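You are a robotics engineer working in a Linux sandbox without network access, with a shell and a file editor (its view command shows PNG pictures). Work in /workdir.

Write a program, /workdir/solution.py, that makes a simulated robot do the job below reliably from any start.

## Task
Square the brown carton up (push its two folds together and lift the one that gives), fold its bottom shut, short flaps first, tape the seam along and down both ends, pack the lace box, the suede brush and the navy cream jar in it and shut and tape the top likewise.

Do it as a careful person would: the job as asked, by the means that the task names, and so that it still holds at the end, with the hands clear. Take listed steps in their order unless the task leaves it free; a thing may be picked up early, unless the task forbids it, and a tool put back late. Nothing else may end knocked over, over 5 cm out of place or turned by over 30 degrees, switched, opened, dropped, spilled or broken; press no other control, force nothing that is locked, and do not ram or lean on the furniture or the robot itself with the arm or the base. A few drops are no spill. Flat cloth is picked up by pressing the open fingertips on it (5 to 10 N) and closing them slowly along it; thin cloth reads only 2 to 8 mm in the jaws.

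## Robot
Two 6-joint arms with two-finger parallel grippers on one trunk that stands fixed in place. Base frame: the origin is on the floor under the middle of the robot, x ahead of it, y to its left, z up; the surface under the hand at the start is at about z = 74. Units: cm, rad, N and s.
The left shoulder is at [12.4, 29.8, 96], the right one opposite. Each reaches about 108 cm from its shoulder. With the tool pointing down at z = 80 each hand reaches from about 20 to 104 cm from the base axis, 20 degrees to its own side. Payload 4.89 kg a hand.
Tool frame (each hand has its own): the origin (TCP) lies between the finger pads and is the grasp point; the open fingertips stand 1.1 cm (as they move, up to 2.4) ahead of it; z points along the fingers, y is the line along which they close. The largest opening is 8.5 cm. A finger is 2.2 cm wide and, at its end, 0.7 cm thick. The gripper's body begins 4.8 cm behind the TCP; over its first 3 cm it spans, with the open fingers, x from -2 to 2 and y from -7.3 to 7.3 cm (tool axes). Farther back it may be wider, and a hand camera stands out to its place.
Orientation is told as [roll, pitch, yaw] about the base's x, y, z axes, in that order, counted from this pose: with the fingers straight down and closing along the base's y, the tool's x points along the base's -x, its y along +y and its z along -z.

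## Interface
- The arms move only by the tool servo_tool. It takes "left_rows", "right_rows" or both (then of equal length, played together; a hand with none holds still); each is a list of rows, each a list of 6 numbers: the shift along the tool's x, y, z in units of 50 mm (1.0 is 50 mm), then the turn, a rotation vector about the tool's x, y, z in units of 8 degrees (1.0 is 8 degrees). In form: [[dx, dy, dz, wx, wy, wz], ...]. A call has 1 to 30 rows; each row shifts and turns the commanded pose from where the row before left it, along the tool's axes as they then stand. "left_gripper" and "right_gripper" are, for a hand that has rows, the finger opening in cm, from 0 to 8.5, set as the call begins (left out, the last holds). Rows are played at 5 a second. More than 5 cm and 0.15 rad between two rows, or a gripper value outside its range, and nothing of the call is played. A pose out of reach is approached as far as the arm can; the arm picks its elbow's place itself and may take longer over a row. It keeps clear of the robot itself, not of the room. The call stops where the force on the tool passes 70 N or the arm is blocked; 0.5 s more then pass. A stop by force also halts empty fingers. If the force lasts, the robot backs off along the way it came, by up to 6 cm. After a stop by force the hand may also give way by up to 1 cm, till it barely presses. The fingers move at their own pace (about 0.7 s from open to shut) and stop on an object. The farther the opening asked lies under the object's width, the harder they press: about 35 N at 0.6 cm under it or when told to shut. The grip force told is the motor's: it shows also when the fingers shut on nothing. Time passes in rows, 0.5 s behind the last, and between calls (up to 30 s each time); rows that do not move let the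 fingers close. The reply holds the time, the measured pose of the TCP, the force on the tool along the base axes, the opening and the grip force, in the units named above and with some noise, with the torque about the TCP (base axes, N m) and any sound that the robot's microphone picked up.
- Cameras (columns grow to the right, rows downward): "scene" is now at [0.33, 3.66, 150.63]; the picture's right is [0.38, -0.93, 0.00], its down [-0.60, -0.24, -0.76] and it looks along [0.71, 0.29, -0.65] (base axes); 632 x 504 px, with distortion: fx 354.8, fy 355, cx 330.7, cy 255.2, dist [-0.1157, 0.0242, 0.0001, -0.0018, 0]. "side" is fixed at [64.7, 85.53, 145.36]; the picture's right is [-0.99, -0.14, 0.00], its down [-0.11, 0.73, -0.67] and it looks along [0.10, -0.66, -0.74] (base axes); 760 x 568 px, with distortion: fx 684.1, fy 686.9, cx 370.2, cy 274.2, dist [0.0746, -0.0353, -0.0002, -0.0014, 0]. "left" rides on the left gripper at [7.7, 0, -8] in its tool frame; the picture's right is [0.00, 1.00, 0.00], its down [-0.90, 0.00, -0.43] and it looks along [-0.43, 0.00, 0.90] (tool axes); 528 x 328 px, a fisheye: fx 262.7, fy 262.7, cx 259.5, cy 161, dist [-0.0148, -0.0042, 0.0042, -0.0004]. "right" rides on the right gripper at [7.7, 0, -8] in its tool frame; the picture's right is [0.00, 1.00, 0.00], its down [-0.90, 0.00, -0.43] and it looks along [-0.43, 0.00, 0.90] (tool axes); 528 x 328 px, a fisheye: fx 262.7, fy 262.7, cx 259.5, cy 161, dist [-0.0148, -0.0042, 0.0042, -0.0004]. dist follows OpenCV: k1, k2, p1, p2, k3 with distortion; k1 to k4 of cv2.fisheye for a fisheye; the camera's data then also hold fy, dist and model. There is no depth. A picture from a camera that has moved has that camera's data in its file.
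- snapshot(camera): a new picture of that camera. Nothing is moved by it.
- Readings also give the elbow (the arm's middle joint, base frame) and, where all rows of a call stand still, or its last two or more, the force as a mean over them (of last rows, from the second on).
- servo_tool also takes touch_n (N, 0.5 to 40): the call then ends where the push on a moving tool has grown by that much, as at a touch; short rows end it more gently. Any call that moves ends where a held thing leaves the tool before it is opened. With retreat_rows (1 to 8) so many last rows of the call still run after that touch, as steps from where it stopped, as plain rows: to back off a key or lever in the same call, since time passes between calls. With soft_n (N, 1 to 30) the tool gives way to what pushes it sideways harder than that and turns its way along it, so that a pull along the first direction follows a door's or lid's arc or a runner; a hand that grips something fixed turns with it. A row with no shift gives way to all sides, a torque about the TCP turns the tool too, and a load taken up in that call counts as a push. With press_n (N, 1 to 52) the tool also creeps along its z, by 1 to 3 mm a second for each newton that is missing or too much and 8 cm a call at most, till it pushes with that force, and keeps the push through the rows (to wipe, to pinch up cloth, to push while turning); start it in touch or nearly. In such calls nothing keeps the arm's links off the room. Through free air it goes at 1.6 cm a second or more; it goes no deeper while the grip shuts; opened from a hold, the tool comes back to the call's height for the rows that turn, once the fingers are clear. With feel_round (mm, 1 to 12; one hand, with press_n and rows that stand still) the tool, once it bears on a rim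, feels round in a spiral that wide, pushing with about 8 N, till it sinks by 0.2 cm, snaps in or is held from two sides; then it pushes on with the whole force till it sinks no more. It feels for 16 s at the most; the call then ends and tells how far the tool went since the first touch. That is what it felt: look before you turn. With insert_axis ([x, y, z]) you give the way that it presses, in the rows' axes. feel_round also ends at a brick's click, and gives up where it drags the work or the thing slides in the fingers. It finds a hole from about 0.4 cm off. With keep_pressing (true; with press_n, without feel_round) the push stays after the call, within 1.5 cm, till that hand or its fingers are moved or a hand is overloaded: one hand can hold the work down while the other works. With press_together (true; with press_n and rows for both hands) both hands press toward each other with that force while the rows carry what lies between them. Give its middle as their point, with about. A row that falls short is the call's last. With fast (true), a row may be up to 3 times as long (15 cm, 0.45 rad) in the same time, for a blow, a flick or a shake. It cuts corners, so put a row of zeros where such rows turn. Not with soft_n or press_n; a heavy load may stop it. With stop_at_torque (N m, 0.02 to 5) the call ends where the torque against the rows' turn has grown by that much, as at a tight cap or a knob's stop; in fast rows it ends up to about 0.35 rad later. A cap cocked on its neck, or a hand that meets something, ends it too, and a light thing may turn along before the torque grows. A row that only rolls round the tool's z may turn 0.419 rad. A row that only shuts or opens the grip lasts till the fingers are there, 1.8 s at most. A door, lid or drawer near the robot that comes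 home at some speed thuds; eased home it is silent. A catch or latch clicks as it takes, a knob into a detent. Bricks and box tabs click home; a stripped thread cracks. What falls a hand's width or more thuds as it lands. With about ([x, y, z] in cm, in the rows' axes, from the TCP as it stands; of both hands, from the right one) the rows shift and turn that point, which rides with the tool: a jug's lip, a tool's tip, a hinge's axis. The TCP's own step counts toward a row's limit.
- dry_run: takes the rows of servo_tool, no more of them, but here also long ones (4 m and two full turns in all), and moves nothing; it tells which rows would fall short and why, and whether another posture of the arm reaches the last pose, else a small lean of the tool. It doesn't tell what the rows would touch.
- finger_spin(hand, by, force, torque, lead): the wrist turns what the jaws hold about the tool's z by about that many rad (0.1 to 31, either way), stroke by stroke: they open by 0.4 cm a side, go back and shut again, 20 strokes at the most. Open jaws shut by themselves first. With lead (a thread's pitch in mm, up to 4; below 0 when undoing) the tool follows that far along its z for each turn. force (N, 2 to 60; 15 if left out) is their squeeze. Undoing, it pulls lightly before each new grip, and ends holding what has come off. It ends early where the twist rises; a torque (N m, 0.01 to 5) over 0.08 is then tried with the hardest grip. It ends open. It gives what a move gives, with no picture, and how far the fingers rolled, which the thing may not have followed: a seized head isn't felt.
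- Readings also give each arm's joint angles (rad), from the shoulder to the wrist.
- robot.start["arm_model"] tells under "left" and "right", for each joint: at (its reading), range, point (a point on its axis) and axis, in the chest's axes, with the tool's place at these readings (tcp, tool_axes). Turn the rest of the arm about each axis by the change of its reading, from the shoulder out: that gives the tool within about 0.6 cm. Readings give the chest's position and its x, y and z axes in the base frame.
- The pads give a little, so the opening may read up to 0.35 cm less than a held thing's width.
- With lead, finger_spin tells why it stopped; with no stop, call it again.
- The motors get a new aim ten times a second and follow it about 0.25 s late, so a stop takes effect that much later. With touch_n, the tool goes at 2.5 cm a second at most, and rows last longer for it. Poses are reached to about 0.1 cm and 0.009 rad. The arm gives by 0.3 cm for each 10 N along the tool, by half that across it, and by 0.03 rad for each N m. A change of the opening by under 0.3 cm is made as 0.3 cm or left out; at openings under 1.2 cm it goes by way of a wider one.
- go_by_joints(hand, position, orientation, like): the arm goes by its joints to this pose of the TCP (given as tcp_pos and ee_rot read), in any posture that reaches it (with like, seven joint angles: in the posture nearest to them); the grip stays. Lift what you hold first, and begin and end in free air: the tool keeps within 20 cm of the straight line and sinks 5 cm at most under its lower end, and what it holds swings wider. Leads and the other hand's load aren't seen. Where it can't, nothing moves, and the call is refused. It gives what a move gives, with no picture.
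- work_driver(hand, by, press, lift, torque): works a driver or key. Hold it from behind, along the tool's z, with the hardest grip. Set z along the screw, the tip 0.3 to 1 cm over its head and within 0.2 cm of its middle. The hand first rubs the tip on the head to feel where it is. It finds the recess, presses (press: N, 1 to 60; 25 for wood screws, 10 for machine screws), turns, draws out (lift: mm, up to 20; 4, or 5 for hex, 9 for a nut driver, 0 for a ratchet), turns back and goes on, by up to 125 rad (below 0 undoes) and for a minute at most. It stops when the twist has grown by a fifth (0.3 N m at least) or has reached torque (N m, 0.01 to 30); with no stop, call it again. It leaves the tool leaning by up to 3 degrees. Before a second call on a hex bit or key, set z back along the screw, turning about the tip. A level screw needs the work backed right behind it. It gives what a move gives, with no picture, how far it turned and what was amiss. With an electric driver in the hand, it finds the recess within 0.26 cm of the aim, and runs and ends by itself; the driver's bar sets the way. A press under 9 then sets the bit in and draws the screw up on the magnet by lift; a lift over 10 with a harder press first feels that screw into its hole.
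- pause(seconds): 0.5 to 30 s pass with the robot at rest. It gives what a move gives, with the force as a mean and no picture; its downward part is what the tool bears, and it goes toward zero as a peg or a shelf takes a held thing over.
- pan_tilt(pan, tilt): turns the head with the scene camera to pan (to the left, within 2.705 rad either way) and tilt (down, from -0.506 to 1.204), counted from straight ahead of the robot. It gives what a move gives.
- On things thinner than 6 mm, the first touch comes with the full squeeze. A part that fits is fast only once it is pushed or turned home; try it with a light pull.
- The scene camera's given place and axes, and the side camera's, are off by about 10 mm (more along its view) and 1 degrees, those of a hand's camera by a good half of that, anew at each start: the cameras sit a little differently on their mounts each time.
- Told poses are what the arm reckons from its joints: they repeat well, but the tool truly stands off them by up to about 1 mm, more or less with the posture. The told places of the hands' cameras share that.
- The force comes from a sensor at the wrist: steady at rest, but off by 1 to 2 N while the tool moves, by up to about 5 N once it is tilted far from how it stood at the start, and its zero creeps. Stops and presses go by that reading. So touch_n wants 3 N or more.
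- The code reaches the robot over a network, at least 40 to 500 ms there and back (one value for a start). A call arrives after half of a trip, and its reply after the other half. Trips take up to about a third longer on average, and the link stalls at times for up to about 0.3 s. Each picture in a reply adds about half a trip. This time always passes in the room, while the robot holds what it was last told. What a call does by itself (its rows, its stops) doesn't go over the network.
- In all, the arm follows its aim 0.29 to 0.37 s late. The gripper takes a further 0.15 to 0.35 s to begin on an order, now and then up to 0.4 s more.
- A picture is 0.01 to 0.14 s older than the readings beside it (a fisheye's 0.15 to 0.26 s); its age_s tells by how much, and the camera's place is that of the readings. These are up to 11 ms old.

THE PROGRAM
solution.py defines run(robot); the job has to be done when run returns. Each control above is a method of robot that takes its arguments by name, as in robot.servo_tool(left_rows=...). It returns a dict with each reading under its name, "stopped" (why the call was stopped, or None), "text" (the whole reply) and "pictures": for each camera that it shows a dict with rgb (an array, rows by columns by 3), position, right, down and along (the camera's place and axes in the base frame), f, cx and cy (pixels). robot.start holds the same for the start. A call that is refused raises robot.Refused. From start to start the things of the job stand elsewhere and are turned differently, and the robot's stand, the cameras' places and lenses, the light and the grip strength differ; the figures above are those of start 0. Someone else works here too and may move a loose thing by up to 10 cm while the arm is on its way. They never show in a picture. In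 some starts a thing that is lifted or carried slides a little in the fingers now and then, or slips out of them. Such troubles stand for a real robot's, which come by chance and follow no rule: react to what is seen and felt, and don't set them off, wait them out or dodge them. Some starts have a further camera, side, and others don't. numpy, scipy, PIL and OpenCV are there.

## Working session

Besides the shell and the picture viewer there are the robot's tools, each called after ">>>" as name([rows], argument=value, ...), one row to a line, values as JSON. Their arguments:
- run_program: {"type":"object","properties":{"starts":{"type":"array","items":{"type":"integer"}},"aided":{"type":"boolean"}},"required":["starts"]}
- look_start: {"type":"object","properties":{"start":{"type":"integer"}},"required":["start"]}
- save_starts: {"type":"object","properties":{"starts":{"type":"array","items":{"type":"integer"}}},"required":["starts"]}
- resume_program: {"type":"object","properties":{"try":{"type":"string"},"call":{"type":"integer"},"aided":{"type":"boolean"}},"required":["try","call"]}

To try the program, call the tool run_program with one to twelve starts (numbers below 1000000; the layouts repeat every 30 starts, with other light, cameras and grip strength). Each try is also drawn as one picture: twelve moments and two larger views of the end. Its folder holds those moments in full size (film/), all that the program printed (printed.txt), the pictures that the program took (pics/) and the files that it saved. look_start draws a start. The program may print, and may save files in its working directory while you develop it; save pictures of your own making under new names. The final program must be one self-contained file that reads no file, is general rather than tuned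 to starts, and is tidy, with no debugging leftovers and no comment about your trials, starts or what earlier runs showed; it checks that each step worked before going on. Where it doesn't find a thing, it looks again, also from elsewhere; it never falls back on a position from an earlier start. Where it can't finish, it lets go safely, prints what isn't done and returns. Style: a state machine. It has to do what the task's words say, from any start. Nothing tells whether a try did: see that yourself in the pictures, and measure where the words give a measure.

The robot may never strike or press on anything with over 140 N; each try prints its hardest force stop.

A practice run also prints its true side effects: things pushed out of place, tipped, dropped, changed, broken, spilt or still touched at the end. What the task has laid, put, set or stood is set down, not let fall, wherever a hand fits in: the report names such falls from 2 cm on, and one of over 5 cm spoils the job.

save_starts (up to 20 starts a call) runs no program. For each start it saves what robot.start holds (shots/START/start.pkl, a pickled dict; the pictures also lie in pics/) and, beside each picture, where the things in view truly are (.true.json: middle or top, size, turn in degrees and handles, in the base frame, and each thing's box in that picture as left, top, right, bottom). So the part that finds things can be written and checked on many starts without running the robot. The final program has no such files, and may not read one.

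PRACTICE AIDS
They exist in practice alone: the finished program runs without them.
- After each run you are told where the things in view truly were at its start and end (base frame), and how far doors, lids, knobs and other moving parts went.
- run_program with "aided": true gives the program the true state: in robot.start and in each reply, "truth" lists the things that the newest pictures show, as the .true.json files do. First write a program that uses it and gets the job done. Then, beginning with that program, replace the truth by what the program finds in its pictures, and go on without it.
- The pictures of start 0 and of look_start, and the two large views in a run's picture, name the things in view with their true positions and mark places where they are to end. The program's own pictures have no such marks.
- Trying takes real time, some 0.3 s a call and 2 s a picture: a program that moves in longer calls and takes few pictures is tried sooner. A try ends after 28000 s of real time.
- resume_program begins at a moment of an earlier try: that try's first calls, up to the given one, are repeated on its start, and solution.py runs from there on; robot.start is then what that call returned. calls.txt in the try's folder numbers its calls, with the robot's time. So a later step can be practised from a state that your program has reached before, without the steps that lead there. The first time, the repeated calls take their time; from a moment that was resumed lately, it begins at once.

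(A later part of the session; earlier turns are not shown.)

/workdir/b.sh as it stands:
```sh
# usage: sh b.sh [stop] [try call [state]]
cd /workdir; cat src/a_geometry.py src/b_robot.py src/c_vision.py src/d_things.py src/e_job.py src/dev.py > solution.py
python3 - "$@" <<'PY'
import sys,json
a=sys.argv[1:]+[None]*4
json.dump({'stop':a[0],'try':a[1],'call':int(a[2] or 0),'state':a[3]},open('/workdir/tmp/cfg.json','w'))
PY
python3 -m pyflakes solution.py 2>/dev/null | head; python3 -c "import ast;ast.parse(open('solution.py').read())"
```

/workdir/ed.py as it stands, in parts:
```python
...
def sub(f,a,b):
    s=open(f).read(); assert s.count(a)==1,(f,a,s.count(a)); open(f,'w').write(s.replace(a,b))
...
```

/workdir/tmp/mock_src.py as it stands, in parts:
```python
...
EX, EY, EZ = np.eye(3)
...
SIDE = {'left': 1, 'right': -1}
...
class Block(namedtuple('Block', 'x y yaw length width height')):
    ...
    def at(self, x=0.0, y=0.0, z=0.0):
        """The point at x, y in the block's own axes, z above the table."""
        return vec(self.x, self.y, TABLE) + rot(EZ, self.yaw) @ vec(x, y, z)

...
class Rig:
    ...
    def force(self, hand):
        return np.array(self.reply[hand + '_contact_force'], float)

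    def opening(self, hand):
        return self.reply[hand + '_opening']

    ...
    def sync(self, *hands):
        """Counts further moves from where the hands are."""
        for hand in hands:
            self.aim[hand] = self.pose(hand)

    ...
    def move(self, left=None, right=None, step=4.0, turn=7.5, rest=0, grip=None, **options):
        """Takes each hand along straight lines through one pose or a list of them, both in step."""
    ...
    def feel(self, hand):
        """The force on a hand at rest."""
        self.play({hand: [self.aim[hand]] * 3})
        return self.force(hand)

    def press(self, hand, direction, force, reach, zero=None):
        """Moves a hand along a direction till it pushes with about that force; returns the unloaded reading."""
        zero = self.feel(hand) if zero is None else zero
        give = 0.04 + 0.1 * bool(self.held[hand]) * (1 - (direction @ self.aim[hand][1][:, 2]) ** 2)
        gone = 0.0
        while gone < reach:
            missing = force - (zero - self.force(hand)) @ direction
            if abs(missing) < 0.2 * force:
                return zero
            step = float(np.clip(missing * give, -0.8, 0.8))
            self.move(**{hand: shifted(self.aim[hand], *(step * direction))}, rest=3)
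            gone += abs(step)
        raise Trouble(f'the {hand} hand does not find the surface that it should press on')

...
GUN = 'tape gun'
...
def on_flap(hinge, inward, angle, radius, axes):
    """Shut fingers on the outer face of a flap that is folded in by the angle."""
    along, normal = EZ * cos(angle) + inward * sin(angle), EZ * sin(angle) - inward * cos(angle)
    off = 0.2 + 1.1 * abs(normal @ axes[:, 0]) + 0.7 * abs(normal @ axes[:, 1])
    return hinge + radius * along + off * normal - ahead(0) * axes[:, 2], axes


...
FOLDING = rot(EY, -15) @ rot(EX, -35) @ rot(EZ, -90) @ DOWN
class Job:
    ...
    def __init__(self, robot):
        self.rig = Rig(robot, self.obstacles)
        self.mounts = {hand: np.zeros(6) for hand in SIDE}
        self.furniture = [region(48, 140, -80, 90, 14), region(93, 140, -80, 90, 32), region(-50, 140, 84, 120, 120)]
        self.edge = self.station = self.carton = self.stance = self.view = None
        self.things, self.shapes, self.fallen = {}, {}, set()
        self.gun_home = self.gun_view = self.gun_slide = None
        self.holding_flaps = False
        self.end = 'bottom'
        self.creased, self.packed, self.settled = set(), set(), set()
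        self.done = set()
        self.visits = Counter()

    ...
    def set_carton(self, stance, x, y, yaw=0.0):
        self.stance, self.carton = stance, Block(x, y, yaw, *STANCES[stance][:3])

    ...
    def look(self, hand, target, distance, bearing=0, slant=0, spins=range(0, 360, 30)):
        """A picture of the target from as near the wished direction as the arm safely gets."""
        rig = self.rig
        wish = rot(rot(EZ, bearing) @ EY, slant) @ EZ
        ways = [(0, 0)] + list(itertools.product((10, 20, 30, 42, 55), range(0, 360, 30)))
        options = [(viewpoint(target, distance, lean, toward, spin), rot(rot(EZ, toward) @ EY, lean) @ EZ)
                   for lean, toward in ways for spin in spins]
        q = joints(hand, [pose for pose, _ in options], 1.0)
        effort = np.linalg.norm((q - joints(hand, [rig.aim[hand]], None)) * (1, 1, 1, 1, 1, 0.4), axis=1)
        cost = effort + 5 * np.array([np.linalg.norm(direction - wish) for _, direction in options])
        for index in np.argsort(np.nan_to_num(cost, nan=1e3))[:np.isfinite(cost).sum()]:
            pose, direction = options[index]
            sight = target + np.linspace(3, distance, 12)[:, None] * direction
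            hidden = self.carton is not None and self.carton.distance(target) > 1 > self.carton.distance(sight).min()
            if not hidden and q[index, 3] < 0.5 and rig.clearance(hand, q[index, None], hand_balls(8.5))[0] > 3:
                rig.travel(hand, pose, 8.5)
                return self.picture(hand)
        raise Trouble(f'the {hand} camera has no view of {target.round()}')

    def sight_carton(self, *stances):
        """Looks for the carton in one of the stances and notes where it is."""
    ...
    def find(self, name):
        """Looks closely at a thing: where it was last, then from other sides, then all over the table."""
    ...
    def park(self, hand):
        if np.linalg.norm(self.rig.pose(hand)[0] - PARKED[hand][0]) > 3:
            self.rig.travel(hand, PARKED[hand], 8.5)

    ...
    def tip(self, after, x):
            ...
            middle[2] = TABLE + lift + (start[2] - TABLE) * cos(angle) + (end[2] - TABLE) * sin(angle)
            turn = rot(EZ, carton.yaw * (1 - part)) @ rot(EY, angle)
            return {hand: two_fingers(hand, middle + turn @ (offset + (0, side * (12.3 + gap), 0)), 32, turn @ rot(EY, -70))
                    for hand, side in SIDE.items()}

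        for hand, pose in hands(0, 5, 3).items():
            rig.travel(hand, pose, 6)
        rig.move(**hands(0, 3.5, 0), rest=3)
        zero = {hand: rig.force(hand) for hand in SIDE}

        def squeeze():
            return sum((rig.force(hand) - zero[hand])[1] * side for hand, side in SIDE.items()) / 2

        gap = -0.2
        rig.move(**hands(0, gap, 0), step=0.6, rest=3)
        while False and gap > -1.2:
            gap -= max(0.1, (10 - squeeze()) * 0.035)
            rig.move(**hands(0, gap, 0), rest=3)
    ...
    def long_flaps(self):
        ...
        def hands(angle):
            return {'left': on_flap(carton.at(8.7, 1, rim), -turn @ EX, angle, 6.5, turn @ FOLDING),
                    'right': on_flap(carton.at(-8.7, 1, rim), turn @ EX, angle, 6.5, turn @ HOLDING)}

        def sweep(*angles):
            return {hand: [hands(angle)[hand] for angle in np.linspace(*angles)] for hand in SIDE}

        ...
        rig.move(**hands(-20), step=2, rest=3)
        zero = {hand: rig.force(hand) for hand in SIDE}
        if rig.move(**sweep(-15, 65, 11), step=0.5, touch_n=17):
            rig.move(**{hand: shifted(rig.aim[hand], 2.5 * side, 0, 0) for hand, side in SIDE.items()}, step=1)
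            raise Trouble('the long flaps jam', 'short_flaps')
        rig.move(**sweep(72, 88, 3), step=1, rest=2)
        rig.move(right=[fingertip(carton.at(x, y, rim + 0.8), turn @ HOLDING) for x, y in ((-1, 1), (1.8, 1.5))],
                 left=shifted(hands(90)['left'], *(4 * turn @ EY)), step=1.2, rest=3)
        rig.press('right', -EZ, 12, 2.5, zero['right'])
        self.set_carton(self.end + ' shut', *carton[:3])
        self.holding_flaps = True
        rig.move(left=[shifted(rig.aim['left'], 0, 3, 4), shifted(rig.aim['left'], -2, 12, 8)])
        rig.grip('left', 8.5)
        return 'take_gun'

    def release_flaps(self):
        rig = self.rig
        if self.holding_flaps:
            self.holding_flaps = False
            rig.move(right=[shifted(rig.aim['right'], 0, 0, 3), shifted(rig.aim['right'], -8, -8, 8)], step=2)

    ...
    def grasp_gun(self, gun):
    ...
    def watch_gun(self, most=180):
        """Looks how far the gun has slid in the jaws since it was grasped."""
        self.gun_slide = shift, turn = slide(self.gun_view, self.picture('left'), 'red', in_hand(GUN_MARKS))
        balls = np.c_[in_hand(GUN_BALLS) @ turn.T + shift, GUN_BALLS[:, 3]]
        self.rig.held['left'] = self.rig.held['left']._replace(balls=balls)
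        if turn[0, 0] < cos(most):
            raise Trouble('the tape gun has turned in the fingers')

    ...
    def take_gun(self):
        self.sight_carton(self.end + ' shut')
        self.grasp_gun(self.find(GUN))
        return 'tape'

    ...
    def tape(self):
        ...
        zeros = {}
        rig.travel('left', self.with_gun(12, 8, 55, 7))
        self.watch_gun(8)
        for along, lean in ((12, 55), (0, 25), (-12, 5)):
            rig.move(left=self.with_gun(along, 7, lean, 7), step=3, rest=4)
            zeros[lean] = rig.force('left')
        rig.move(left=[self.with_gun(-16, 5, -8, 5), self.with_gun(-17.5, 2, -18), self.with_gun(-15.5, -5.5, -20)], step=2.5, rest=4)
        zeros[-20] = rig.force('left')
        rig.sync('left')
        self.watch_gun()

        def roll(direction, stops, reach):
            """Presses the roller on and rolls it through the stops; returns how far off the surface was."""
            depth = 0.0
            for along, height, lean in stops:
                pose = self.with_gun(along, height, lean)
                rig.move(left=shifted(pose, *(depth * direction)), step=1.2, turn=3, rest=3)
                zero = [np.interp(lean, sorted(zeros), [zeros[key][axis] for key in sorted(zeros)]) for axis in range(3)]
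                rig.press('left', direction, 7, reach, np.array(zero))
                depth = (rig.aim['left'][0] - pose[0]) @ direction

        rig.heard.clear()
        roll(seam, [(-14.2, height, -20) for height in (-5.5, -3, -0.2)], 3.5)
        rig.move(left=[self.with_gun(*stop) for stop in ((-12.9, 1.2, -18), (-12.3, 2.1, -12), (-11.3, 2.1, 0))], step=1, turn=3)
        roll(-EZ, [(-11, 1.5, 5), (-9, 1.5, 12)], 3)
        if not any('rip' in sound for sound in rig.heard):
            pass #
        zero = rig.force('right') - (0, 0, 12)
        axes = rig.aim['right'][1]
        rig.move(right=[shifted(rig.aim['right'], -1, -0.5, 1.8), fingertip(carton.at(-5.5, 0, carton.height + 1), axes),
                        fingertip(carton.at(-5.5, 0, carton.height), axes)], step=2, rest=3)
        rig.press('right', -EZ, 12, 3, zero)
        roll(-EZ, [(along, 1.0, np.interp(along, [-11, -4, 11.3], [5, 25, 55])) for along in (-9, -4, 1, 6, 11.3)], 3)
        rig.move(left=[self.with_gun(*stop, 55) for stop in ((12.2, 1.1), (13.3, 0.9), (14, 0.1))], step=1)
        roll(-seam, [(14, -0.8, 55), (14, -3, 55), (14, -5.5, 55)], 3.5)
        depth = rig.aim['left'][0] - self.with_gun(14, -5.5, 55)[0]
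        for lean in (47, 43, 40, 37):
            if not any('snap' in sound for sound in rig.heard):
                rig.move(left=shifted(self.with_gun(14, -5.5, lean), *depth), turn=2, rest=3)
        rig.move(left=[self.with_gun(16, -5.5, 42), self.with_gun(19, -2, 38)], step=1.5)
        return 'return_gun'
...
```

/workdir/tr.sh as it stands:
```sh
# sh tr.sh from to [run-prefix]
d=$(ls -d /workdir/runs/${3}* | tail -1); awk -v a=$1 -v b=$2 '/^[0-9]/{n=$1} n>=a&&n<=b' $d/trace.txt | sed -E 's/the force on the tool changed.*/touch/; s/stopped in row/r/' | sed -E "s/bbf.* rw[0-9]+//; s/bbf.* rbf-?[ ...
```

```bash
cd /workdir && cat ed.py && python3 - <<'E'
from ed import *
sub(B,"""        \"\"\"Moves a hand along a direction till it pushes with about that force; returns the unloaded reading.\"\"\"
        zero = self.feel(hand) if zero is None else zero
        give = 0.04 + 0.1 * bool(self.held[hand]) * (1 - (direction @ self.aim[hand][1][:, 2]) ** 2)
        gone = 0.0
        while gone < reach:
            missing = force - (zero - self.force(hand)) @ direction
            if abs(missing) < 0.2 * force:
                return zero
""","""        \"\"\"Moves a hand along a direction till it pushes with about that force, or with all that its grip bears.\"\"\"
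        hold, gone = self.held[hand], 0.0
        give = 0.04 + 0.1 * bool(hold) * (1 - (direction @ self.aim[hand][1][:, 2]) ** 2)
        while gone < reach:
            missing = force - (zero - self.force(hand)) @ direction
            prised = hold and self.opening(hand) > hold.width + 0.15
            if abs(missing) < 0.2 * force or (prised and 0 < missing < 0.55 * force):
                return
""")
sub(B,"def press(self, hand, direction, force, reach, zero=None):","def press(self, hand, direction, force, reach, zero):")
sub(J,"        self.holding_flaps = False\n        self.end","        self.holding_flaps, self.unloaded = False, None\n        self.end")
sub(J,"""            return {'left': on_flap(carton.at(8.7, 1, rim), -turn @ EX, angle, 6.5, turn @ FOLDING),
""","""            radius = np.interp(angle, [-15, 15], [7.1, 6.5])
            return {'left': on_flap(carton.at(8.7, 1, rim), -turn @ EX, angle, radius, turn @ FOLDING),
""")
sub(J,"""        zero = {hand: rig.force(hand) for hand in SIDE}
        if rig.move(**sweep(-15""","""        self.unloaded = rig.force('right')
        if rig.move(**sweep(-15""")
sub(J,"""        rig.press('right', -EZ, 12, 2.5, zero['right'])
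        self.set_carton(self.end + ' shut', *carton[:3])
        self.holding_flaps = True
""","""        self.hold_flaps()
        self.set_carton(self.end + ' shut', *carton[:3])
""")
sub(J,"""    def release_flaps(self):""","""    def hold_flaps(self):
        self.holding_flaps = True
        self.rig.press('right', -EZ, 12, 3, self.unloaded)

    def release_flaps(self):""")
sub(J,"""        rig = self.rig
        self.park('right')
        carton = self.sight_carton(self.end + ' half shut'""","""        rig = self.rig
        self.release_flaps()
        self.park('right')
        carton = self.sight_carton(self.end + ' half shut'""")
sub(J,"""        zero = rig.force('right') - (0, 0, 12)
        axes""","""        axes""")
sub(J,"        rig.press('right', -EZ, 12, 3, zero)\n        roll(","        self.hold_flaps()\n        roll(")
sub(J,"""        rig.sync('left')
        self.watch_gun()

        def roll(direction, stops, reach):
            \"\"\"Presses the roller on and rolls it through the stops; returns how far off the surface was.\"\"\"""","""        rig.sync('left')
        self.watch_gun()

        def roll(direction, stops, reach):
            \"\"\"Presses the roller on and rolls it through the stops.\"\"\"""")
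sub(J,"""        self.sight_carton(self.end + ' shut')
        self.grasp_gun(self.find(GUN))
""","""        self.rig.sync('right')
        self.rig.feel('right')
        self.hold_flaps()
        self.sight_carton(self.end + ' shut')
        self.grasp_gun(self.find(GUN))
""")
E
grep -n "press(" src/*.py
```

```text
A,B,C,D,J=('/workdir/src/'+n+'.py' for n in ('a_geometry','b_robot','c_vision','d_things','e_job'))
def sub(f,a,b):
    s=open(f).read(); assert s.count(a)==1,(f,a,s.count(a)); open(f,'w').write(s.replace(a,b))
def between(f,a,b,new):
    s=open(f).read(); assert s.count(a)==1,(f,a,s.count(a)); i=s.index(a); j=s.index(b,i) if b else len(s); open(f,'w').write(s[:i]+new+s[j:])
src/b_robot.py:95:    def press(self, hand, direction, force, reach, zero):
src/e_job.py:201:            rig.press(hand, -EZ, 6, 1.6, rig.force(hand))
src/e_job.py:307:                rig.press('left', -EZ, 4.5, 1.5, zero)
src/e_job.py:404:        rig.press('right', -EZ, 16, 2.5, zero)
src/e_job.py:538:        self.rig.press('right', -EZ, 12, 3, self.unloaded)
src/e_job.py:628:                rig.press('left', direction, 7, reach, np.array(zero))
```

```bash
cd /workdir && python3 - <<'E'
from ed import *
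sub(J,"""        self.rig.sync('right')
        self.rig.feel('right')
        self.hold_flaps()
        self.sight_carton(self.end + ' shut')
""","""        self.hold_flaps()
        self.sight_carton(self.end + ' shut')
""")
E
sed -i 's/o%.1f. % (h\[0\].upper(), _f(rep\[h + ._tcp_pos.\]), _f(rep\[h + ._contact_force.\]), rep\[h + ._opening.\])/&/' src/dev.py
python3 mock.py 14,3 2>&1 | grep -v carton | tail; sh tr.sh 0 500 048_start11 | grep -B6 -A28 'slipped' | cut -c1-200
```

```text
14 E 58.7 st [69.2 32. ] ali ali rel(jar)[85.2 18.   0. ][1s] squ sta sho lon tak tap ret ins lay set pac pac pac pac sho lon tak tap ret ins fin calls 227 rows 2480 10s
3 E 63.7 st [74.2 27.7] ali ali rel(jar)[90.2 10.   0. ][1s] rel(box)[91.7 18.   0. ][2s] squ sta sho lon tak tap ret ins lay set pac pac pac pac sho lon tak tap ret ins fin calls 242 rows 2684 11s
220 t544 set_in:1450>pick:1089>T 26 L(91.2,11.4,83.7) F(-0.4,0.5,0.8) o7.0 
221 pick:1090> PIC left -0  box(91.1,11.3,75.3)-125/0 inside(69.4,31.7,74.8)-89/ brush(85.7,2.2,76.1)-70/1 jar(68.7,4.0,76.1)59/0
222 t548 pack:1476>set_in:1450>pick:1092 15 L(91.2,11.4,76.7) F(0.5,0.8,0.9) o7.0 
223 t549 set_in:1450>pick:1097>grip:252 1 L(91.2,11.4,76.7) F(0.3,1.0,1.3) o4.1 
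224 t551 pack:1476>set_in:1450>pick:1105 4 L(91.2,11.4,82.1) F(-0.3,0.3,-0.2) o4.1 
225 t554 set_in:1453>put:1110>T 22 L(84.9,24.9,99.7) F(0.0,1.0,0.0) o1.4 STOP r 11 (left hand): the held thing left the tool; the comma heard: thud stopped in row 11 (left hand): the held thing left t
## pack: the lace box has slipped out of the fingers
## [225 t554 cpu20] pack top open (69.4,32.2,0.6) -0 
226 t556 sight_carton:836>look:827>T 6 L(74.1,33.9,111.1) F(1.2,0.5,-0.3) o8.5 
227  PIC left -0  box(87.4,20.8,75.3)-143/0 inside(69.4,31.7,74.8)-89/ brush(85.7,2.2,76.1)-70/1 jar(68.7,4.0,76.1)59/0
228 t558 seen_closely:874>look:827>T 8 L(87.5,29.1,91.7) F(0.8,1.6,1.1) o8.5 
229  PIC left -0  box(87.4,20.8,75.3)-143/0 inside(69.4,31.7,74.8)-89/ brush(85.7,2.2,76.1)-70/1 jar(68.7,4.0,76.1)59/0
230 t560 seen_closely:874>look:827>T 3 L(90.0,25.3,91.7) F(0.8,1.5,1.0) o8.5 
231  PIC left -0  box(87.4,20.8,75.3)-143/0 inside(69.4,31.7,74.8)-89/ brush(85.7,2.2,76.1)-70/1 jar(68.7,4.0,76.1)59/0
232 t568 set_in:1450>pick:1089>T 30 L(87.4,21.0,83.7) F(0.9,0.9,0.5) o7.0 
233 t569 set_in:1450>pick:1089>T 1 L(87.4,21.0,83.7) F(0.8,1.0,0.7) o7.0 
234 pick:1090> PIC left -0  box(87.4,20.8,75.3)-143/0 inside(69.4,31.7,74.8)-89/ brush(85.7,2.2,76.1)-70/1 jar(68.7,4.0,76.1)59/0
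235 t573 pack:1476>set_in:1450>pick:1092 15 L(87.3,20.9,76.6) F(0.3,0.6,0.6) o7.0 
236 t575 set_in:1450>pick:1097>grip:252 1 L(87.3,21.0,76.6) F(0.5,1.0,1.1) o4.1 
237 t577 pack:1476>set_in:1450>pick:1105 4 L(87.3,21.0,82.0) F(0.7,0.9,-0.5) o4.1 
238 t584 set_in:1453>put:1110>T 30 L(71.6,36.4,107.2) F(0.9,0.6,-0.2) o4.1 
239 t585 set_in:1453>put:1110>T 4 L(71.5,36.3,98.4) F(0.9,0.9,0.2) o4.1 
240 t592 pack:1476>set_in:1453>put:1111 30 L(71.5,36.4,83.8) F(0.4,0.9,0.3) o4.1 
241 t596 pack:1476>set_in:1453>put:1111 16 L(71.5,36.4,77.4) F(0.5,1.2,1.8) o4.1 STOP r 15 (left hand): touch
242 t597 set_in:1453>put:1115>grip:252 1 L(71.5,36.4,77.4) F(0.0,1.0,0.4) o5.2 
243 t600 pack:1476>set_in:1453>put:1116 11 L(71.4,36.4,98.2) F(0.6,0.9,0.0) o5.2 
244 t602 pack:1476>set_in:1456>grip:252 1 L(71.4,36.4,98.3) F(0.5,1.1,0.1) o8.5 
## [244 t602 cpu22] pack top open (69.3,32.2,0.6) -0 
245 t604 sight_carton:836>look:827>T 5 L(74.0,34.0,111.0) F(1.0,1.0,-0.3) o8.5 
246  PIC left -0  box(71.5,36.3,76.0)1/0 inside(69.4,31.7,74.8)-89/ brush(85.7,2.2,76.1)-70/1 jar(68.7,4.0,76.1)59/0
247 t607 seen_closely:874>look:827>T 12 L(85.9,7.1,93.1) F(0.8,1.5,1.2) o8.5 
248  PIC left -0  box(71.5,36.3,76.0)1/0 inside(69.4,31.7,74.8)-89/ brush(85.7,2.2,76.1)-70/1 jar(68.7,4.0,76.1)59/0
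249 t614 set_in:1450>pick:1089>T 25 L(85.7,2.4,84.5) F(0.6,0.9,0.2) o6.4 
250 pick:1090> PIC left -0  box(71.5,36.3,76.0)1/0 inside(69.4,31.7,74.8)-89/ brush(85.7,2.2,76.1)-70/1 jar(68.7,4.0,76.1)59/0
251 t617 pack:1476>set_in:1450>pick:1092 14 L(85.7,2.4,77.5) F(0.9,0.7,0.9) o6.4 
```

```bash
cd /workdir && sh b.sh
```

```text
(no output)
```

>>> run_program(starts=[14,12,15,17,18,19,21,23], aided=true)

```text
start 14: the program ran to its end; ended at 930 s after 359 calls; force stops 0; side effects: none; picture: runs/049_start14/film.png
truly, at the start (base frame, cm): brown carton middle [71.0, 41.3, 74.2], turned -88.0 degrees; lace box middle [93.3, 17.9, 75.3], turned -83.0 degrees; brown carton inside top [66.6, 41.1, 82.8], turned -88.0 degrees; suede brush middle [80.5, 6.8, 76.0], turned 52.0 degrees; navy cream jar middle [64.4, 8.8, 76.1], turned -64.0 degrees; brown carton left bottom flap middle [61.9, 44.5, 74.9], turned to 0.0 degrees (shut 90.0, open 0.0); brown carton front bottom flap middle [61.7, 40.9, 74.2], turned to 0.0 degrees (shut 90.0, open 0.0); brown carton left wall middle [70.9, 44.8, 74.9], turned to 2.0 degrees (shut 90.0, open 0.0); brown carton right bottom flap middle [62.8, 20.5, 74.5], turned to -0.0 degrees (shut 90.0, open 0.0); brown carton back bottom flap middle [62.3, 24.0, 75.2], turned to 0.0 degrees (shut 90.0, open 0.0); polishing cloth middle [81.1, -15.9, 76.1], its own corners [[75.2, -8.9, 74.2], [73.0, -18.5, 74.2], [88.2, -16.1, 74.2], [86.5, -4.6, 74.3]], 30% lying open; brown carton back wall middle [71.6, 24.3, 75.2], turned to 178.0 degrees (shut 90.0, open 0.0)
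truly, at the end (base frame, cm): brown carton middle [78.1, 31.8, 79.2], turned -89.0 degrees; lace box middle [71.7, 36.3, 76.0], turned 1.0 degrees; brown carton inside top [69.4, 31.6, 74.8], turned -89.0 degrees; suede brush middle [71.5, 30.4, 76.4], turned 0.0 degrees; navy cream jar middle [64.7, 33.9, 76.7], turned 8.0 degrees; brown carton left top flap middle [69.1, 39.7, 83.9], turned to 90.0 degrees (shut 90.0, open 0.0); brown carton back top flap middle [65.0, 31.9, 84.3], turned to 90.2 degrees (shut 90.0, open 0.0); brown carton left wall middle [69.1, 44.0, 79.2], turned to 91.5 degrees (shut 90.0, open 0.0); brown carton back wall middle [60.7, 31.8, 79.2], turned to 88.5 degrees (shut 90.0, open 0.0); brown carton front top flap middle [73.8, 31.7, 84.3], turned to 90.2 degrees (shut 90.0, open 0.0); brown carton left bottom flap middle [69.1, 39.7, 74.5], turned to 89.7 degrees (shut 90.0, open 0.0); brown cream jar middle [67.4, -43.6, 76.9], turned 0.0 degrees; brown carton back bottom flap middle [65.0, 31.9, 74.2], turned to 90.0 degrees (shut 90.0, open 0.0); brown carton right top flap middle [69.7, 23.9, 83.9], turned to 90.0 degrees (shut 90.0, open 0.0)
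truly, parts that move: brown carton left bottom flap turns from 90 (shut) to 0 (open) degrees: 0 at the start, 0 to 161.7 on the way, 89.7 at the end; brown carton front bottom flap turns from 90 (shut) to 0 (open) degrees: 0 at the start, -1.5 to 90.3 on the way, 90 at the end; brown carton left wall turns from 90 (shut) to 0 (open) degrees: 2 at the start, 2 to 135 on the way, 91.5 at the end; brown carton right bottom flap turns from 90 (shut) to 0 (open) degrees: -0 at the start, -0 to 162 on the way, 89.7 at the end; brown carton back bottom flap turns from 90 (shut) to 0 (open) degrees: 0 at the start, -1.5 to 90.3 on the way, 90 at the end; brown carton back wall turns from 90 (shut) to 0 (open) degrees: 178 at the start, 45 to 178 on the way, 88.5 at the end; brown carton back top flap turns from 90 (shut) to 0 (open) degrees: 0 at the start, 0 to 90.3 on the way, 90.2 at the end; brown carton front top flap turns from 90 (shut) to 0 (open) degrees: 0 at the start, -1.9 to 90.3 on the way, 90.2 at the end

start 12: the program ran to its end; ended at 932 s after 376 calls; force stops 0; side effects: none; picture: runs/049_start12/film.png
truly, at the start (base frame, cm): brown carton middle [77.3, 38.6, 74.2], turned -86.0 degrees; lace box middle [100.0, 8.8, 75.3], turned 103.0 degrees; brown carton inside top [72.8, 38.3, 82.8], turned -86.0 degrees; suede brush middle [79.4, 6.7, 76.0], turned -17.0 degrees; navy cream jar middle [68.6, 3.9, 76.1], turned 85.0 degrees; brown carton left bottom flap middle [68.0, 41.5, 74.9], turned to 0.0 degrees (shut 90.0, open 0.0); brown carton right bottom flap middle [69.8, 17.5, 74.5], turned to -0.0 degrees (shut 90.0, open 0.0); brown carton front bottom flap middle [67.9, 37.9, 74.2], turned to 0.0 degrees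 (shut 90.0, open 0.0); brown carton back bottom flap middle [69.2, 21.0, 75.2], turned to 0.0 degrees (shut 90.0, open 0.0); polishing cloth middle [86.1, -15.9, 76.1], its own corners [[80.2, -8.9, 74.2], [78.0, -18.5, 74.2], [93.2, -16.1, 74.2], [91.5, -4.6, 74.3]], 30% lying open; brown carton left wall middle [77.0, 42.1, 74.9], turned to 2.0 degrees (shut 90.0, open 0.0); brown carton back wall middle [78.5, 21.7, 75.2], turned to 178.0 degrees (shut 90.0, open 0.0)
truly, at the end (base frame, cm): brown carton middle [82.9, 27.8, 79.2], turned -88.0 degrees; lace box middle [76.8, 32.1, 76.0], turned 2.0 degrees; brown carton inside top [74.2, 27.5, 74.8], turned -88.0 degrees; suede brush middle [76.4, 26.2, 76.3], turned 2.0 degrees; navy cream jar middle [69.5, 29.7, 76.7], turned -142.0 degrees; brown carton left top flap middle [73.9, 35.5, 83.9], turned to 90.0 degrees (shut 90.0, open 0.0); brown carton back top flap middle [69.8, 27.7, 84.3], turned to 90.2 degrees (shut 90.0, open 0.0); brown carton left wall middle [73.9, 39.8, 79.2], turned to 90.7 degrees (shut 90.0, open 0.0); brown carton back wall middle [65.5, 27.5, 79.2], turned to 89.3 degrees (shut 90.0, open 0.0); brown cream jar middle [72.4, -43.6, 76.9], turned 0.0 degrees
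truly, parts that move: brown carton left bottom flap turns from 90 (shut) to 0 (open) degrees: 0 at the start, 0 to 157.3 on the way, 89.7 at the end; brown carton right bottom flap turns from 90 (shut) to 0 (open) degrees: -0 at the start, -0 to 164.2 on the way, 89.7 at the end; brown carton front bottom flap turns from 90 (shut) to 0 (open) degrees: 0 at the start, -1.5 to 90.3 on the way, 90 at the end; brown carton back bottom flap turns from 90 (shut) to 0 (open) degrees: 0 at the start, -1.5 to 90.3 on the way, 90 at the end; brown carton left wall turns from 90 (shut) to 0 (open) degrees: 2 at the start, 2 to 135 on the way, 90.7 at the end; brown carton back wall turns from 90 (shut) to 0 (open) degrees: 178 at the start, 45 to 178 on the way, 89.3 at the end; brown carton back top flap turns from 90 (shut) to 0 (open) degrees: 0 at the start, -0.6 to 90.3 on the way, 90.2 at the end; brown carton front top flap turns from 90 (shut) to 0 (open) degrees: 0 at the start, -1.6 to 90.3 on the way, 90.2 at the end

start 15: the program ran to its end; ended at 993 s after 365 calls; force stops 0; side effects: none; picture: runs/049_start15/film.png
truly, at the start (base frame, cm): brown carton middle [78.6, 32.9, 74.2], turned -99.0 degrees; lace box middle [93.4, 8.6, 75.3], turned 84.0 degrees; brown carton inside top [74.2, 33.6, 82.8], turned -99.0 degrees; suede brush middle [77.5, -2.1, 76.1], turned 83.0 degrees; navy cream jar middle [68.4, 1.2, 76.1], turned 136.0 degrees; brown carton left bottom flap middle [70.3, 37.8, 74.9], turned to 0.0 degrees (shut 90.0, open 0.0); brown carton front bottom flap middle [69.3, 34.4, 74.2], turned to 0.0 degrees (shut 90.0, open 0.0); brown carton left wall middle [79.1, 36.4, 74.9], turned to 2.0 degrees (shut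 90.0, open 0.0); red tape gun middle [87.4, 57.9, 76.9], turned 8.0 degrees; brown carton left top flap middle [88.0, 35.0, 74.9], turned to 0.0 degrees (shut 90.0, open 0.0); brown carton front top flap middle [87.9, 31.5, 74.2], turned to 0.0 degrees (shut 90.0, open 0.0); brown carton back bottom flap middle [66.6, 17.6, 75.2], turned to 0.0 degrees (shut 90.0, open 0.0); brown carton right bottom flap middle [66.5, 14.1, 74.5], turned to -0.0 degrees (shut 90.0, open 0.0); brown carton back wall middle [75.9, 16.2, 75.2], turned to 178.0 degrees (shut 90.0, open 0.0)
truly, at the end (base frame, cm): brown carton middle [82.6, 27.6, 79.2], turned -89.0 degrees; lace box middle [76.0, 31.8, 76.0], turned -178.0 degrees; brown carton inside top [74.0, 27.4, 74.8], turned -89.0 degrees; suede brush middle [76.3, 26.0, 76.4], turned -179.0 degrees; navy cream jar middle [68.4, 29.7, 76.7], turned -117.0 degrees; brown carton left top flap middle [73.7, 35.5, 83.9], turned to 90.0 degrees (shut 90.0, open 0.0); brown carton back top flap middle [69.6, 27.7, 84.3], turned to 90.2 degrees (shut 90.0, open 0.0); brown carton left wall middle [73.7, 39.8, 79.2], turned to 91.3 degrees (shut 90.0, open 0.0); brown carton back wall middle [65.3, 27.6, 79.2], turned to 88.7 degrees (shut 90.0, open 0.0)
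truly, parts that move: brown carton left bottom flap turns from 90 (shut) to 0 (open) degrees: 0 at the start, 0 to 158 on the way, 89.7 at the end; brown carton front bottom flap turns from 90 (shut) to 0 (open) degrees: 0 at the start, 0 to 90.3 on the way, 90 at the end; brown carton left wall turns from 90 (shut) to 0 (open) degrees: 2 at the start, 2 to 135 on the way, 91.3 at the end; brown carton left top flap turns from 90 (shut) to 0 (open) degrees: 0 at the start, 0 to 159.5 on the way, 90 at the end; brown carton front top flap turns from 90 (shut) to 0 (open) degrees: 0 at the start, -1.5 to 90.3 on the way, 90.1 at the end; brown carton back bottom flap turns from 90 (shut) to 0 (open) degrees: 0 at the start, 0 to 90.3 on the way, 90 at the end; brown carton right bottom flap turns from 90 (shut) to 0 (open) degrees: -0 at the start, -0 to 163.3 on the way, 89.7 at the end; brown carton back wall turns from 90 (shut) to 0 (open) degrees: 178 at the start, 45 to 178 on the way, 88.7 at the end

start 17: the program ran to its end; ended at 974 s after 393 calls; force stops 0; side effects: none; picture: runs/049_start17/film.png
truly, at the start (base frame, cm): lace box middle [98.8, 7.7, 75.3], turned -13.0 degrees; brown carton inside top [73.0, 37.3, 82.8], turned -80.0 degrees; suede brush middle [82.0, 3.2, 76.0], turned -171.0 degrees; navy cream jar middle [64.8, 7.9, 76.1], turned -115.0 degrees; brown carton left bottom flap middle [67.9, 40.0, 74.9], turned to 0.0 degrees (shut 90.0, open 0.0); brown carton front bottom flap middle [68.2, 36.5, 74.2], turned to 0.0 degrees (shut 90.0, open 0.0); polishing cloth middle [81.1, -15.9, 76.1], its own corners [[75.2, -8.9, 74.2], [73.0, -18.5, 74.2], [88.2, -16.1, 74.2], [86.5, -4.6, 74.3]], 30%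 lying open; brown carton left wall middle [76.8, 41.6, 74.9], turned to 2.0 degrees (shut 90.0, open 0.0); brown carton right bottom flap middle [72.1, 16.4, 74.5], turned to -0.0 degrees (shut 90.0, open 0.0)
truly, at the end (base frame, cm): brown carton middle [78.8, 30.6, 79.3], turned -90.0 degrees; lace box middle [72.4, 35.3, 76.0], turned 0.0 degrees; brown carton inside top [70.1, 30.6, 74.8], turned -90.0 degrees; suede brush middle [72.4, 29.4, 76.4], turned 180.0 degrees; navy cream jar middle [65.3, 33.1, 76.7], turned -81.0 degrees; brown carton back top flap middle [61.5, 31.1, 88.6], turned to 1.4 degrees (shut 90.0, open 0.0); brown carton left top flap middle [70.0, 38.8, 84.8], turned to 78.1 degrees (shut 90.0, open 0.0); brown carton left wall middle [70.1, 43.0, 79.2], turned to 91.5 degrees (shut 90.0, open 0.0); brown carton back wall middle [61.4, 31.1, 79.2], turned to 88.5 degrees (shut 90.0, open 0.0); brown carton left bottom flap middle [70.0, 38.7, 74.6], turned to 89.8 degrees (shut 90.0, open 0.0); brown cream jar middle [67.4, -43.6, 76.9], turned 0.0 degrees; brown carton front top flap middle [78.3, 30.6, 88.6], turned to 6.6 degrees (shut 90.0, open 0.0); brown carton back bottom flap middle [65.7, 31.1, 74.2], turned to 90.0 degrees (shut 90.0, open 0.0); brown carton right top flap middle [70.2, 23.0, 83.5], turned to 95.0 degrees (shut 90.0, open 0.0)
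truly, parts that move: brown carton left bottom flap turns from 90 (shut) to 0 (open) degrees: 0 at the start, 0 to 163.8 on the way, 89.8 at the end; brown carton front bottom flap turns from 90 (shut) to 0 (open) degrees: 0 at the start, -1.5 to 90.3 on the way, 90.1 at the end; brown carton left wall turns from 90 (shut) to 0 (open) degrees: 2 at the start, 2 to 135 on the way, 91.5 at the end; brown carton right bottom flap turns from 90 (shut) to 0 (open) degrees: -0 at the start, -0 to 160.3 on the way, 89.8 at the end; brown carton back bottom flap turns from 90 (shut) to 0 (open) degrees: 0 at the start, -1.5 to 90.3 on the way, 90 at the end; brown carton right wall turns from 90 (shut) to 0 (open) degrees: 2 at the start, 2 to 135 on the way, 91.5 at the end; brown carton back wall turns from 90 (shut) to 0 (open) degrees: 178 at the start, 45 to 178 on the way, 88.5 at the end; brown carton right top flap turns from 90 (shut) to 0 (open) degrees: -0 at the start, -0 to 165.1 on the way, 95 at the end

start 18: the program ran to its end; ended at 997 s after 389 calls; force stops 0; side effects: none; picture: runs/049_start18/film.png
truly, at the start (base frame, cm): brown carton middle [82.3, 36.0, 74.2], turned -90.0 degrees; lace box middle [95.7, -2.3, 75.4], turned -25.0 degrees; brown carton inside top [77.9, 36.0, 82.8], turned -90.0 degrees; suede brush middle [79.3, -0.2, 76.0], turned -20.0 degrees; navy cream jar middle [66.6, 0.9, 76.1], turned -15.0 degrees; brown carton left bottom flap middle [73.3, 39.5, 74.9], turned to 0.0 degrees (shut 90.0, open 0.0); polishing cloth middle [86.1, -20.9, 76.1], its own corners [[80.2, -13.9, 74.2], [78.0, -23.5, 74.2], [93.2, -21.1, 74.2], [91.5, -9.6, 74.3]], 30% lying open; brown carton front bottom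 flap middle [72.9, 36.0, 74.2], turned to 0.0 degrees (shut 90.0, open 0.0); brown carton right bottom flap middle [73.3, 15.5, 74.5], turned to -0.0 degrees (shut 90.0, open 0.0); brown carton back bottom flap middle [72.9, 19.0, 75.2], turned to 0.0 degrees (shut 90.0, open 0.0); brown carton left wall middle [82.3, 39.5, 74.9], turned to 2.0 degrees (shut 90.0, open 0.0); brown carton back wall middle [82.3, 19.0, 75.2], turned to 178.0 degrees (shut 90.0, open 0.0)
truly, at the end (base frame, cm): brown carton middle [82.7, 27.8, 79.2], turned -89.0 degrees; lace box middle [76.5, 32.2, 76.0], turned -179.0 degrees; brown carton inside top [74.0, 27.7, 74.8], turned -89.0 degrees; suede brush middle [76.4, 26.5, 76.4], turned 1.0 degrees; navy cream jar middle [69.4, 29.8, 76.7], turned 99.0 degrees; brown carton left top flap middle [73.8, 35.7, 83.9], turned to 90.0 degrees (shut 90.0, open 0.0); brown carton back top flap middle [69.6, 28.0, 84.3], turned to 90.2 degrees (shut 90.0, open 0.0); brown carton left wall middle [73.8, 40.0, 79.2], turned to 91.1 degrees (shut 90.0, open 0.0); brown carton back wall middle [65.3, 27.9, 79.2], turned to 88.9 degrees (shut 90.0, open 0.0)
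truly, parts that move: brown carton left bottom flap turns from 90 (shut) to 0 (open) degrees: 0 at the start, 0 to 159.4 on the way, 89.7 at the end; brown carton front bottom flap turns from 90 (shut) to 0 (open) degrees: 0 at the start, -1.4 to 90.3 on the way, 90 at the end; brown carton right bottom flap turns from 90 (shut) to 0 (open) degrees: -0 at the start, -0 to 160.2 on the way, 89.7 at the end; brown carton back bottom flap turns from 90 (shut) to 0 (open) degrees: 0 at the start, -0.8 to 90.3 on the way, 90 at the end; brown carton left wall turns from 90 (shut) to 0 (open) degrees: 2 at the start, 2 to 135 on the way, 91.1 at the end; brown carton back wall turns from 90 (shut) to 0 (open) degrees: 178 at the start, 45 to 178 on the way, 88.9 at the end; brown carton back top flap turns from 90 (shut) to 0 (open) degrees: 0 at the start, 0 to 90.3 on the way, 90.2 at the end; brown carton front top flap turns from 90 (shut) to 0 (open) degrees: 0 at the start, -2.1 to 90.3 on the way, 90.2 at the end

start 19: the program ran to its end; ended at 884 s after 363 calls; force stops 0; side effects: none; picture: runs/049_start19/film.png
truly, at the start (base frame, cm): brown carton middle [82.3, 36.0, 74.2], turned -90.0 degrees; lace box middle [96.0, -1.4, 75.4], turned 110.0 degrees; brown carton inside top [77.8, 36.0, 82.8], turned -90.0 degrees; suede brush middle [85.0, -0.1, 76.0], turned 164.0 degrees; navy cream jar middle [70.4, 1.9, 76.1], turned -117.0 degrees; brown cream jar middle [72.4, -48.6, 76.9], turned 0.0 degrees; shine brush middle [76.2, -56.3, 76.8], turned 0.0 degrees; black cream jar middle [80.2, -48.6, 76.9], turned 0.0 degrees; dauber brush middle [86.8, -56.3, 78.7], turned -90.0 degrees; dauber brush middle [86.8, -48.3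, 78.7], turned -90.0 degrees; brown carton left bottom flap middle [73.3, 39.5, 74.9], turned to 0.0 degrees (shut 90.0, open 0.0); brown carton front bottom flap middle [72.9, 36.0, 74.2], turned to 0.0 degrees (shut 90.0, open 0.0); shine caddy middle [86.0, -52.3, 75.4], turned 0.0 degrees; sole brush middle [83.7, -81.5, 76.0], turned -89.0 degrees
truly, at the end (base frame, cm): brown carton middle [83.2, 27.8, 79.2], turned -89.0 degrees; lace box middle [77.1, 32.1, 76.0], turned -179.0 degrees; brown carton inside top [74.5, 27.7, 74.8], turned -89.0 degrees; suede brush middle [76.5, 26.3, 76.3], turned -180.0 degrees; navy cream jar middle [69.6, 29.8, 76.7], turned 28.0 degrees; brown carton left top flap middle [74.3, 35.7, 83.9], turned to 90.0 degrees (shut 90.0, open 0.0); brown carton back top flap middle [70.1, 27.8, 84.3], turned to 90.2 degrees (shut 90.0, open 0.0); brown carton left wall middle [74.3, 40.0, 79.2], turned to 90.6 degrees (shut 90.0, open 0.0); brown carton back wall middle [65.8, 27.8, 79.2], turned to 89.4 degrees (shut 90.0, open 0.0)
truly, parts that move: brown carton left bottom flap turns from 90 (shut) to 0 (open) degrees: 0 at the start, 0 to 156.6 on the way, 89.7 at the end; brown carton front bottom flap turns from 90 (shut) to 0 (open) degrees: 0 at the start, -1.5 to 90.3 on the way, 90 at the end; brown carton right bottom flap turns from 90 (shut) to 0 (open) degrees: -0 at the start, -0 to 163.8 on the way, 89.7 at the end; brown carton back bottom flap turns from 90 (shut) to 0 (open) degrees: 0 at the start, -1.3 to 90.3 on the way, 90 at the end; brown carton right wall turns from 90 (shut) to 0 (open) degrees: 2 at the start, 2 to 91.5 on the way, 90.6 at the end; brown carton back wall turns from 90 (shut) to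 0 (open) degrees: 178 at the start, 45 to 178 on the way, 89.4 at the end; brown carton right top flap turns from 90 (shut) to 0 (open) degrees: -0 at the start, -0 to 160.4 on the way, 90 at the end; brown carton back top flap turns from 90 (shut) to 0 (open) degrees: 0 at the start, 0 to 90.3 on the way, 90.2 at the end

start 21: the program ran to its end; ended at 932 s after 354 calls; force stops 0; side effects: none; picture: runs/049_start21/film.png
truly, at the start (base frame, cm): lace box middle [95.9, 3.1, 75.4], turned -50.0 degrees; brown carton inside top [72.8, 41.0, 82.8], turned -90.0 degrees; suede brush middle [78.1, 2.8, 76.1], turned -172.0 degrees; navy cream jar middle [68.2, 6.4, 76.1], turned -90.0 degrees; brown carton left bottom flap middle [68.3, 44.5, 74.9], turned to 0.0 degrees (shut 90.0, open 0.0); brown carton front bottom flap middle [67.9, 41.0, 74.2], turned to 0.0 degrees (shut 90.0, open 0.0); brown carton back bottom flap middle [67.9, 24.0, 75.2], turned to 0.0 degrees (shut 90.0, open 0.0); brown carton right bottom flap middle [68.3, 20.5, 74.5], turned to -0.0 degrees (shut 90.0, open 0.0); brown carton left wall middle [77.3, 44.5, 74.9], turned to 2.0 degrees (shut 90.0, open 0.0); polishing cloth middle [81.1, -15.8, 76.1], its own corners [[75.2, -8.8, 74.2], [73.0, -18.5, 74.2], [88.2, -16.0, 74.2], [86.5, -4.5, 74.3]], 30% lying open; brown carton right wall middle [77.3, 20.5, 74.5], turned to 2.0 degrees (shut 90.0, open 0.0); brown carton back wall middle [77.3, 24.0, 75.2], turned to 178.0 degrees (shut 90.0, open 0.0); brown carton left top flap middle [86.3, 44.5, 74.9], turned to 0.0 degrees (shut 90.0, open 0.0)
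truly, at the end (base frame, cm): brown carton middle [77.9, 31.9, 79.2], turned -88.0 degrees; lace box middle [71.4, 36.2, 76.0], turned 1.0 degrees; brown carton inside top [69.2, 31.7, 74.8], turned -88.0 degrees; suede brush middle [71.6, 30.5, 76.4], turned -179.0 degrees; navy cream jar middle [64.0, 33.9, 76.7], turned -32.0 degrees; brown carton left top flap middle [68.9, 39.7, 83.9], turned to 90.0 degrees (shut 90.0, open 0.0); brown carton back top flap middle [64.8, 31.9, 84.3], turned to 90.2 degrees (shut 90.0, open 0.0); brown carton left wall middle [68.8, 44.0, 79.2], turned to 91.0 degrees (shut 90.0, open 0.0); brown carton back wall middle [60.5, 31.8, 79.2], turned to 89.0 degrees (shut 90.0, open 0.0); brown carton front top flap middle [73.5, 31.8, 84.3], turned to 90.1 degrees (shut 90.0, open 0.0); brown carton left bottom flap middle [68.9, 39.7, 74.5], turned to 89.7 degrees (shut 90.0, open 0.0); brown cream jar middle [67.4, -43.6, 76.9], turned 0.0 degrees; brown carton back bottom flap middle [64.8, 31.9, 74.2], turned to 90.0 degrees (shut 90.0, open 0.0); brown carton right top flap middle [69.5, 24.0, 83.9], turned to 90.0 degrees (shut 90.0, open 0.0)
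truly, parts that move: brown carton left bottom flap turns from 90 (shut) to 0 (open) degrees: 0 at the start, 0 to 157.2 on the way, 89.7 at the end; brown carton front bottom flap turns from 90 (shut) to 0 (open) degrees: 0 at the start, 0 to 90.3 on the way, 90 at the end; brown carton back bottom flap turns from 90 (shut) to 0 (open) degrees: 0 at the start, 0 to 90.3 on the way, 90 at the end; brown carton right bottom flap turns from 90 (shut) to 0 (open) degrees: -0 at the start, -0 to 163.5 on the way, 89.7 at the end; brown carton left wall turns from 90 (shut) to 0 (open) degrees: 2 at the start, 2 to 135 on the way, 91 at the end; brown carton right wall turns from 90 (shut) to 0 (open) degrees: 2 at the start, 2 to 135 on the way, 91 at the end; brown carton back wall turns from 90 (shut) to 0 (open) degrees: 178 at the start, 45 to 178 on the way, 89 at the end; brown carton left top flap turns from 90 (shut) to 0 (open) degrees: 0 at the start, 0 to 161.3 on the way, 90 at the end

start 23: the program ran to its end; ended at 954 s after 363 calls; force stops 0; side effects: none; picture: runs/049_start23/film.png
truly, at the start (base frame, cm): brown carton middle [75.1, 38.8, 74.2], turned -85.0 degrees; lace box middle [97.8, 7.5, 75.3], turned -77.0 degrees; brown carton inside top [70.7, 38.4, 82.8], turned -85.0 degrees; suede brush middle [85.4, 7.5, 76.0], turned -180.0 degrees; navy cream jar middle [73.4, 6.9, 76.1], turned -18.0 degrees; brown carton left bottom flap middle [65.9, 41.5, 74.9], turned to 0.0 degrees (shut 90.0, open 0.0); brown carton front bottom flap middle [65.8, 38.0, 74.2], turned to 0.0 degrees (shut 90.0, open 0.0); brown carton left wall middle [74.8, 42.3, 74.9], turned to 2.0 degrees (shut 90.0, open 0.0); polishing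 cloth middle [81.1, -15.9, 76.1], its own corners [[75.2, -8.9, 74.2], [73.0, -18.5, 74.2], [88.2, -16.1, 74.2], [86.5, -4.6, 74.3]], 30% lying open; brown carton right bottom flap middle [67.8, 17.6, 74.5], turned to -0.0 degrees (shut 90.0, open 0.0); brown carton back bottom flap middle [67.1, 21.1, 75.2], turned to 0.0 degrees (shut 90.0, open 0.0); brown carton left top flap middle [83.8, 43.0, 74.9], turned to 0.0 degrees (shut 90.0, open 0.0); brown carton front top flap middle [84.5, 39.5, 74.2], turned to 0.0 degrees (shut 90.0, open 0.0)
truly, at the end (base frame, cm): brown carton middle [78.0, 31.8, 79.2], turned -89.0 degrees; lace box middle [71.6, 36.4, 76.0], turned 0.0 degrees; brown carton inside top [69.3, 31.6, 74.8], turned -89.0 degrees; suede brush middle [71.7, 30.6, 76.3], turned -179.0 degrees; navy cream jar middle [64.5, 34.0, 76.7], turned 9.0 degrees; brown carton left top flap middle [69.0, 39.7, 83.9], turned to 90.0 degrees (shut 90.0, open 0.0); brown carton back top flap middle [64.9, 32.0, 84.3], turned to 90.2 degrees (shut 90.0, open 0.0); brown carton left wall middle [69.0, 44.1, 79.2], turned to 91.5 degrees (shut 90.0, open 0.0); brown carton back wall middle [60.6, 31.9, 79.2], turned to 88.5 degrees (shut 90.0, open 0.0); brown carton front top flap middle [73.6, 31.7, 84.3], turned to 90.2 degrees (shut 90.0, open 0.0); brown carton left bottom flap middle [69.0, 39.7, 74.5], turned to 89.7 degrees (shut 90.0, open 0.0); brown carton back bottom flap middle [64.9, 32.0, 74.2], turned to 90.0 degrees (shut 90.0, open 0.0); brown cream jar middle [67.4, -43.6, 76.9], turned 0.0 degrees; brown carton right top flap middle [69.6, 24.0, 83.9], turned to 90.0 degrees (shut 90.0, open 0.0)
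truly, parts that move: brown carton left bottom flap turns from 90 (shut) to 0 (open) degrees: 0 at the start, 0 to 163.4 on the way, 89.7 at the end; brown carton front bottom flap turns from 90 (shut) to 0 (open) degrees: 0 at the start, -1.5 to 90.3 on the way, 90 at the end; brown carton left wall turns from 90 (shut) to 0 (open) degrees: 2 at the start, 2 to 135 on the way, 91.5 at the end; brown carton right bottom flap turns from 90 (shut) to 0 (open) degrees: -0 at the start, -0 to 160.4 on the way, 89.7 at the end; brown carton back bottom flap turns from 90 (shut) to 0 (open) degrees: 0 at the start, -1.4 to 90.3 on the way, 90 at the end; brown carton left top flap turns from 90 (shut) to 0 (open) degrees: 0 at the start, 0 to 161.5 on the way, 90 at the end; brown carton front top flap turns from 90 (shut) to 0 (open) degrees: 0 at the start, -1.8 to 90.3 on the way, 90.2 at the end; brown carton back wall turns from 90 (shut) to 0 (open) degrees: 178 at the start, 45 to 178 on the way, 88.5 at the end
```

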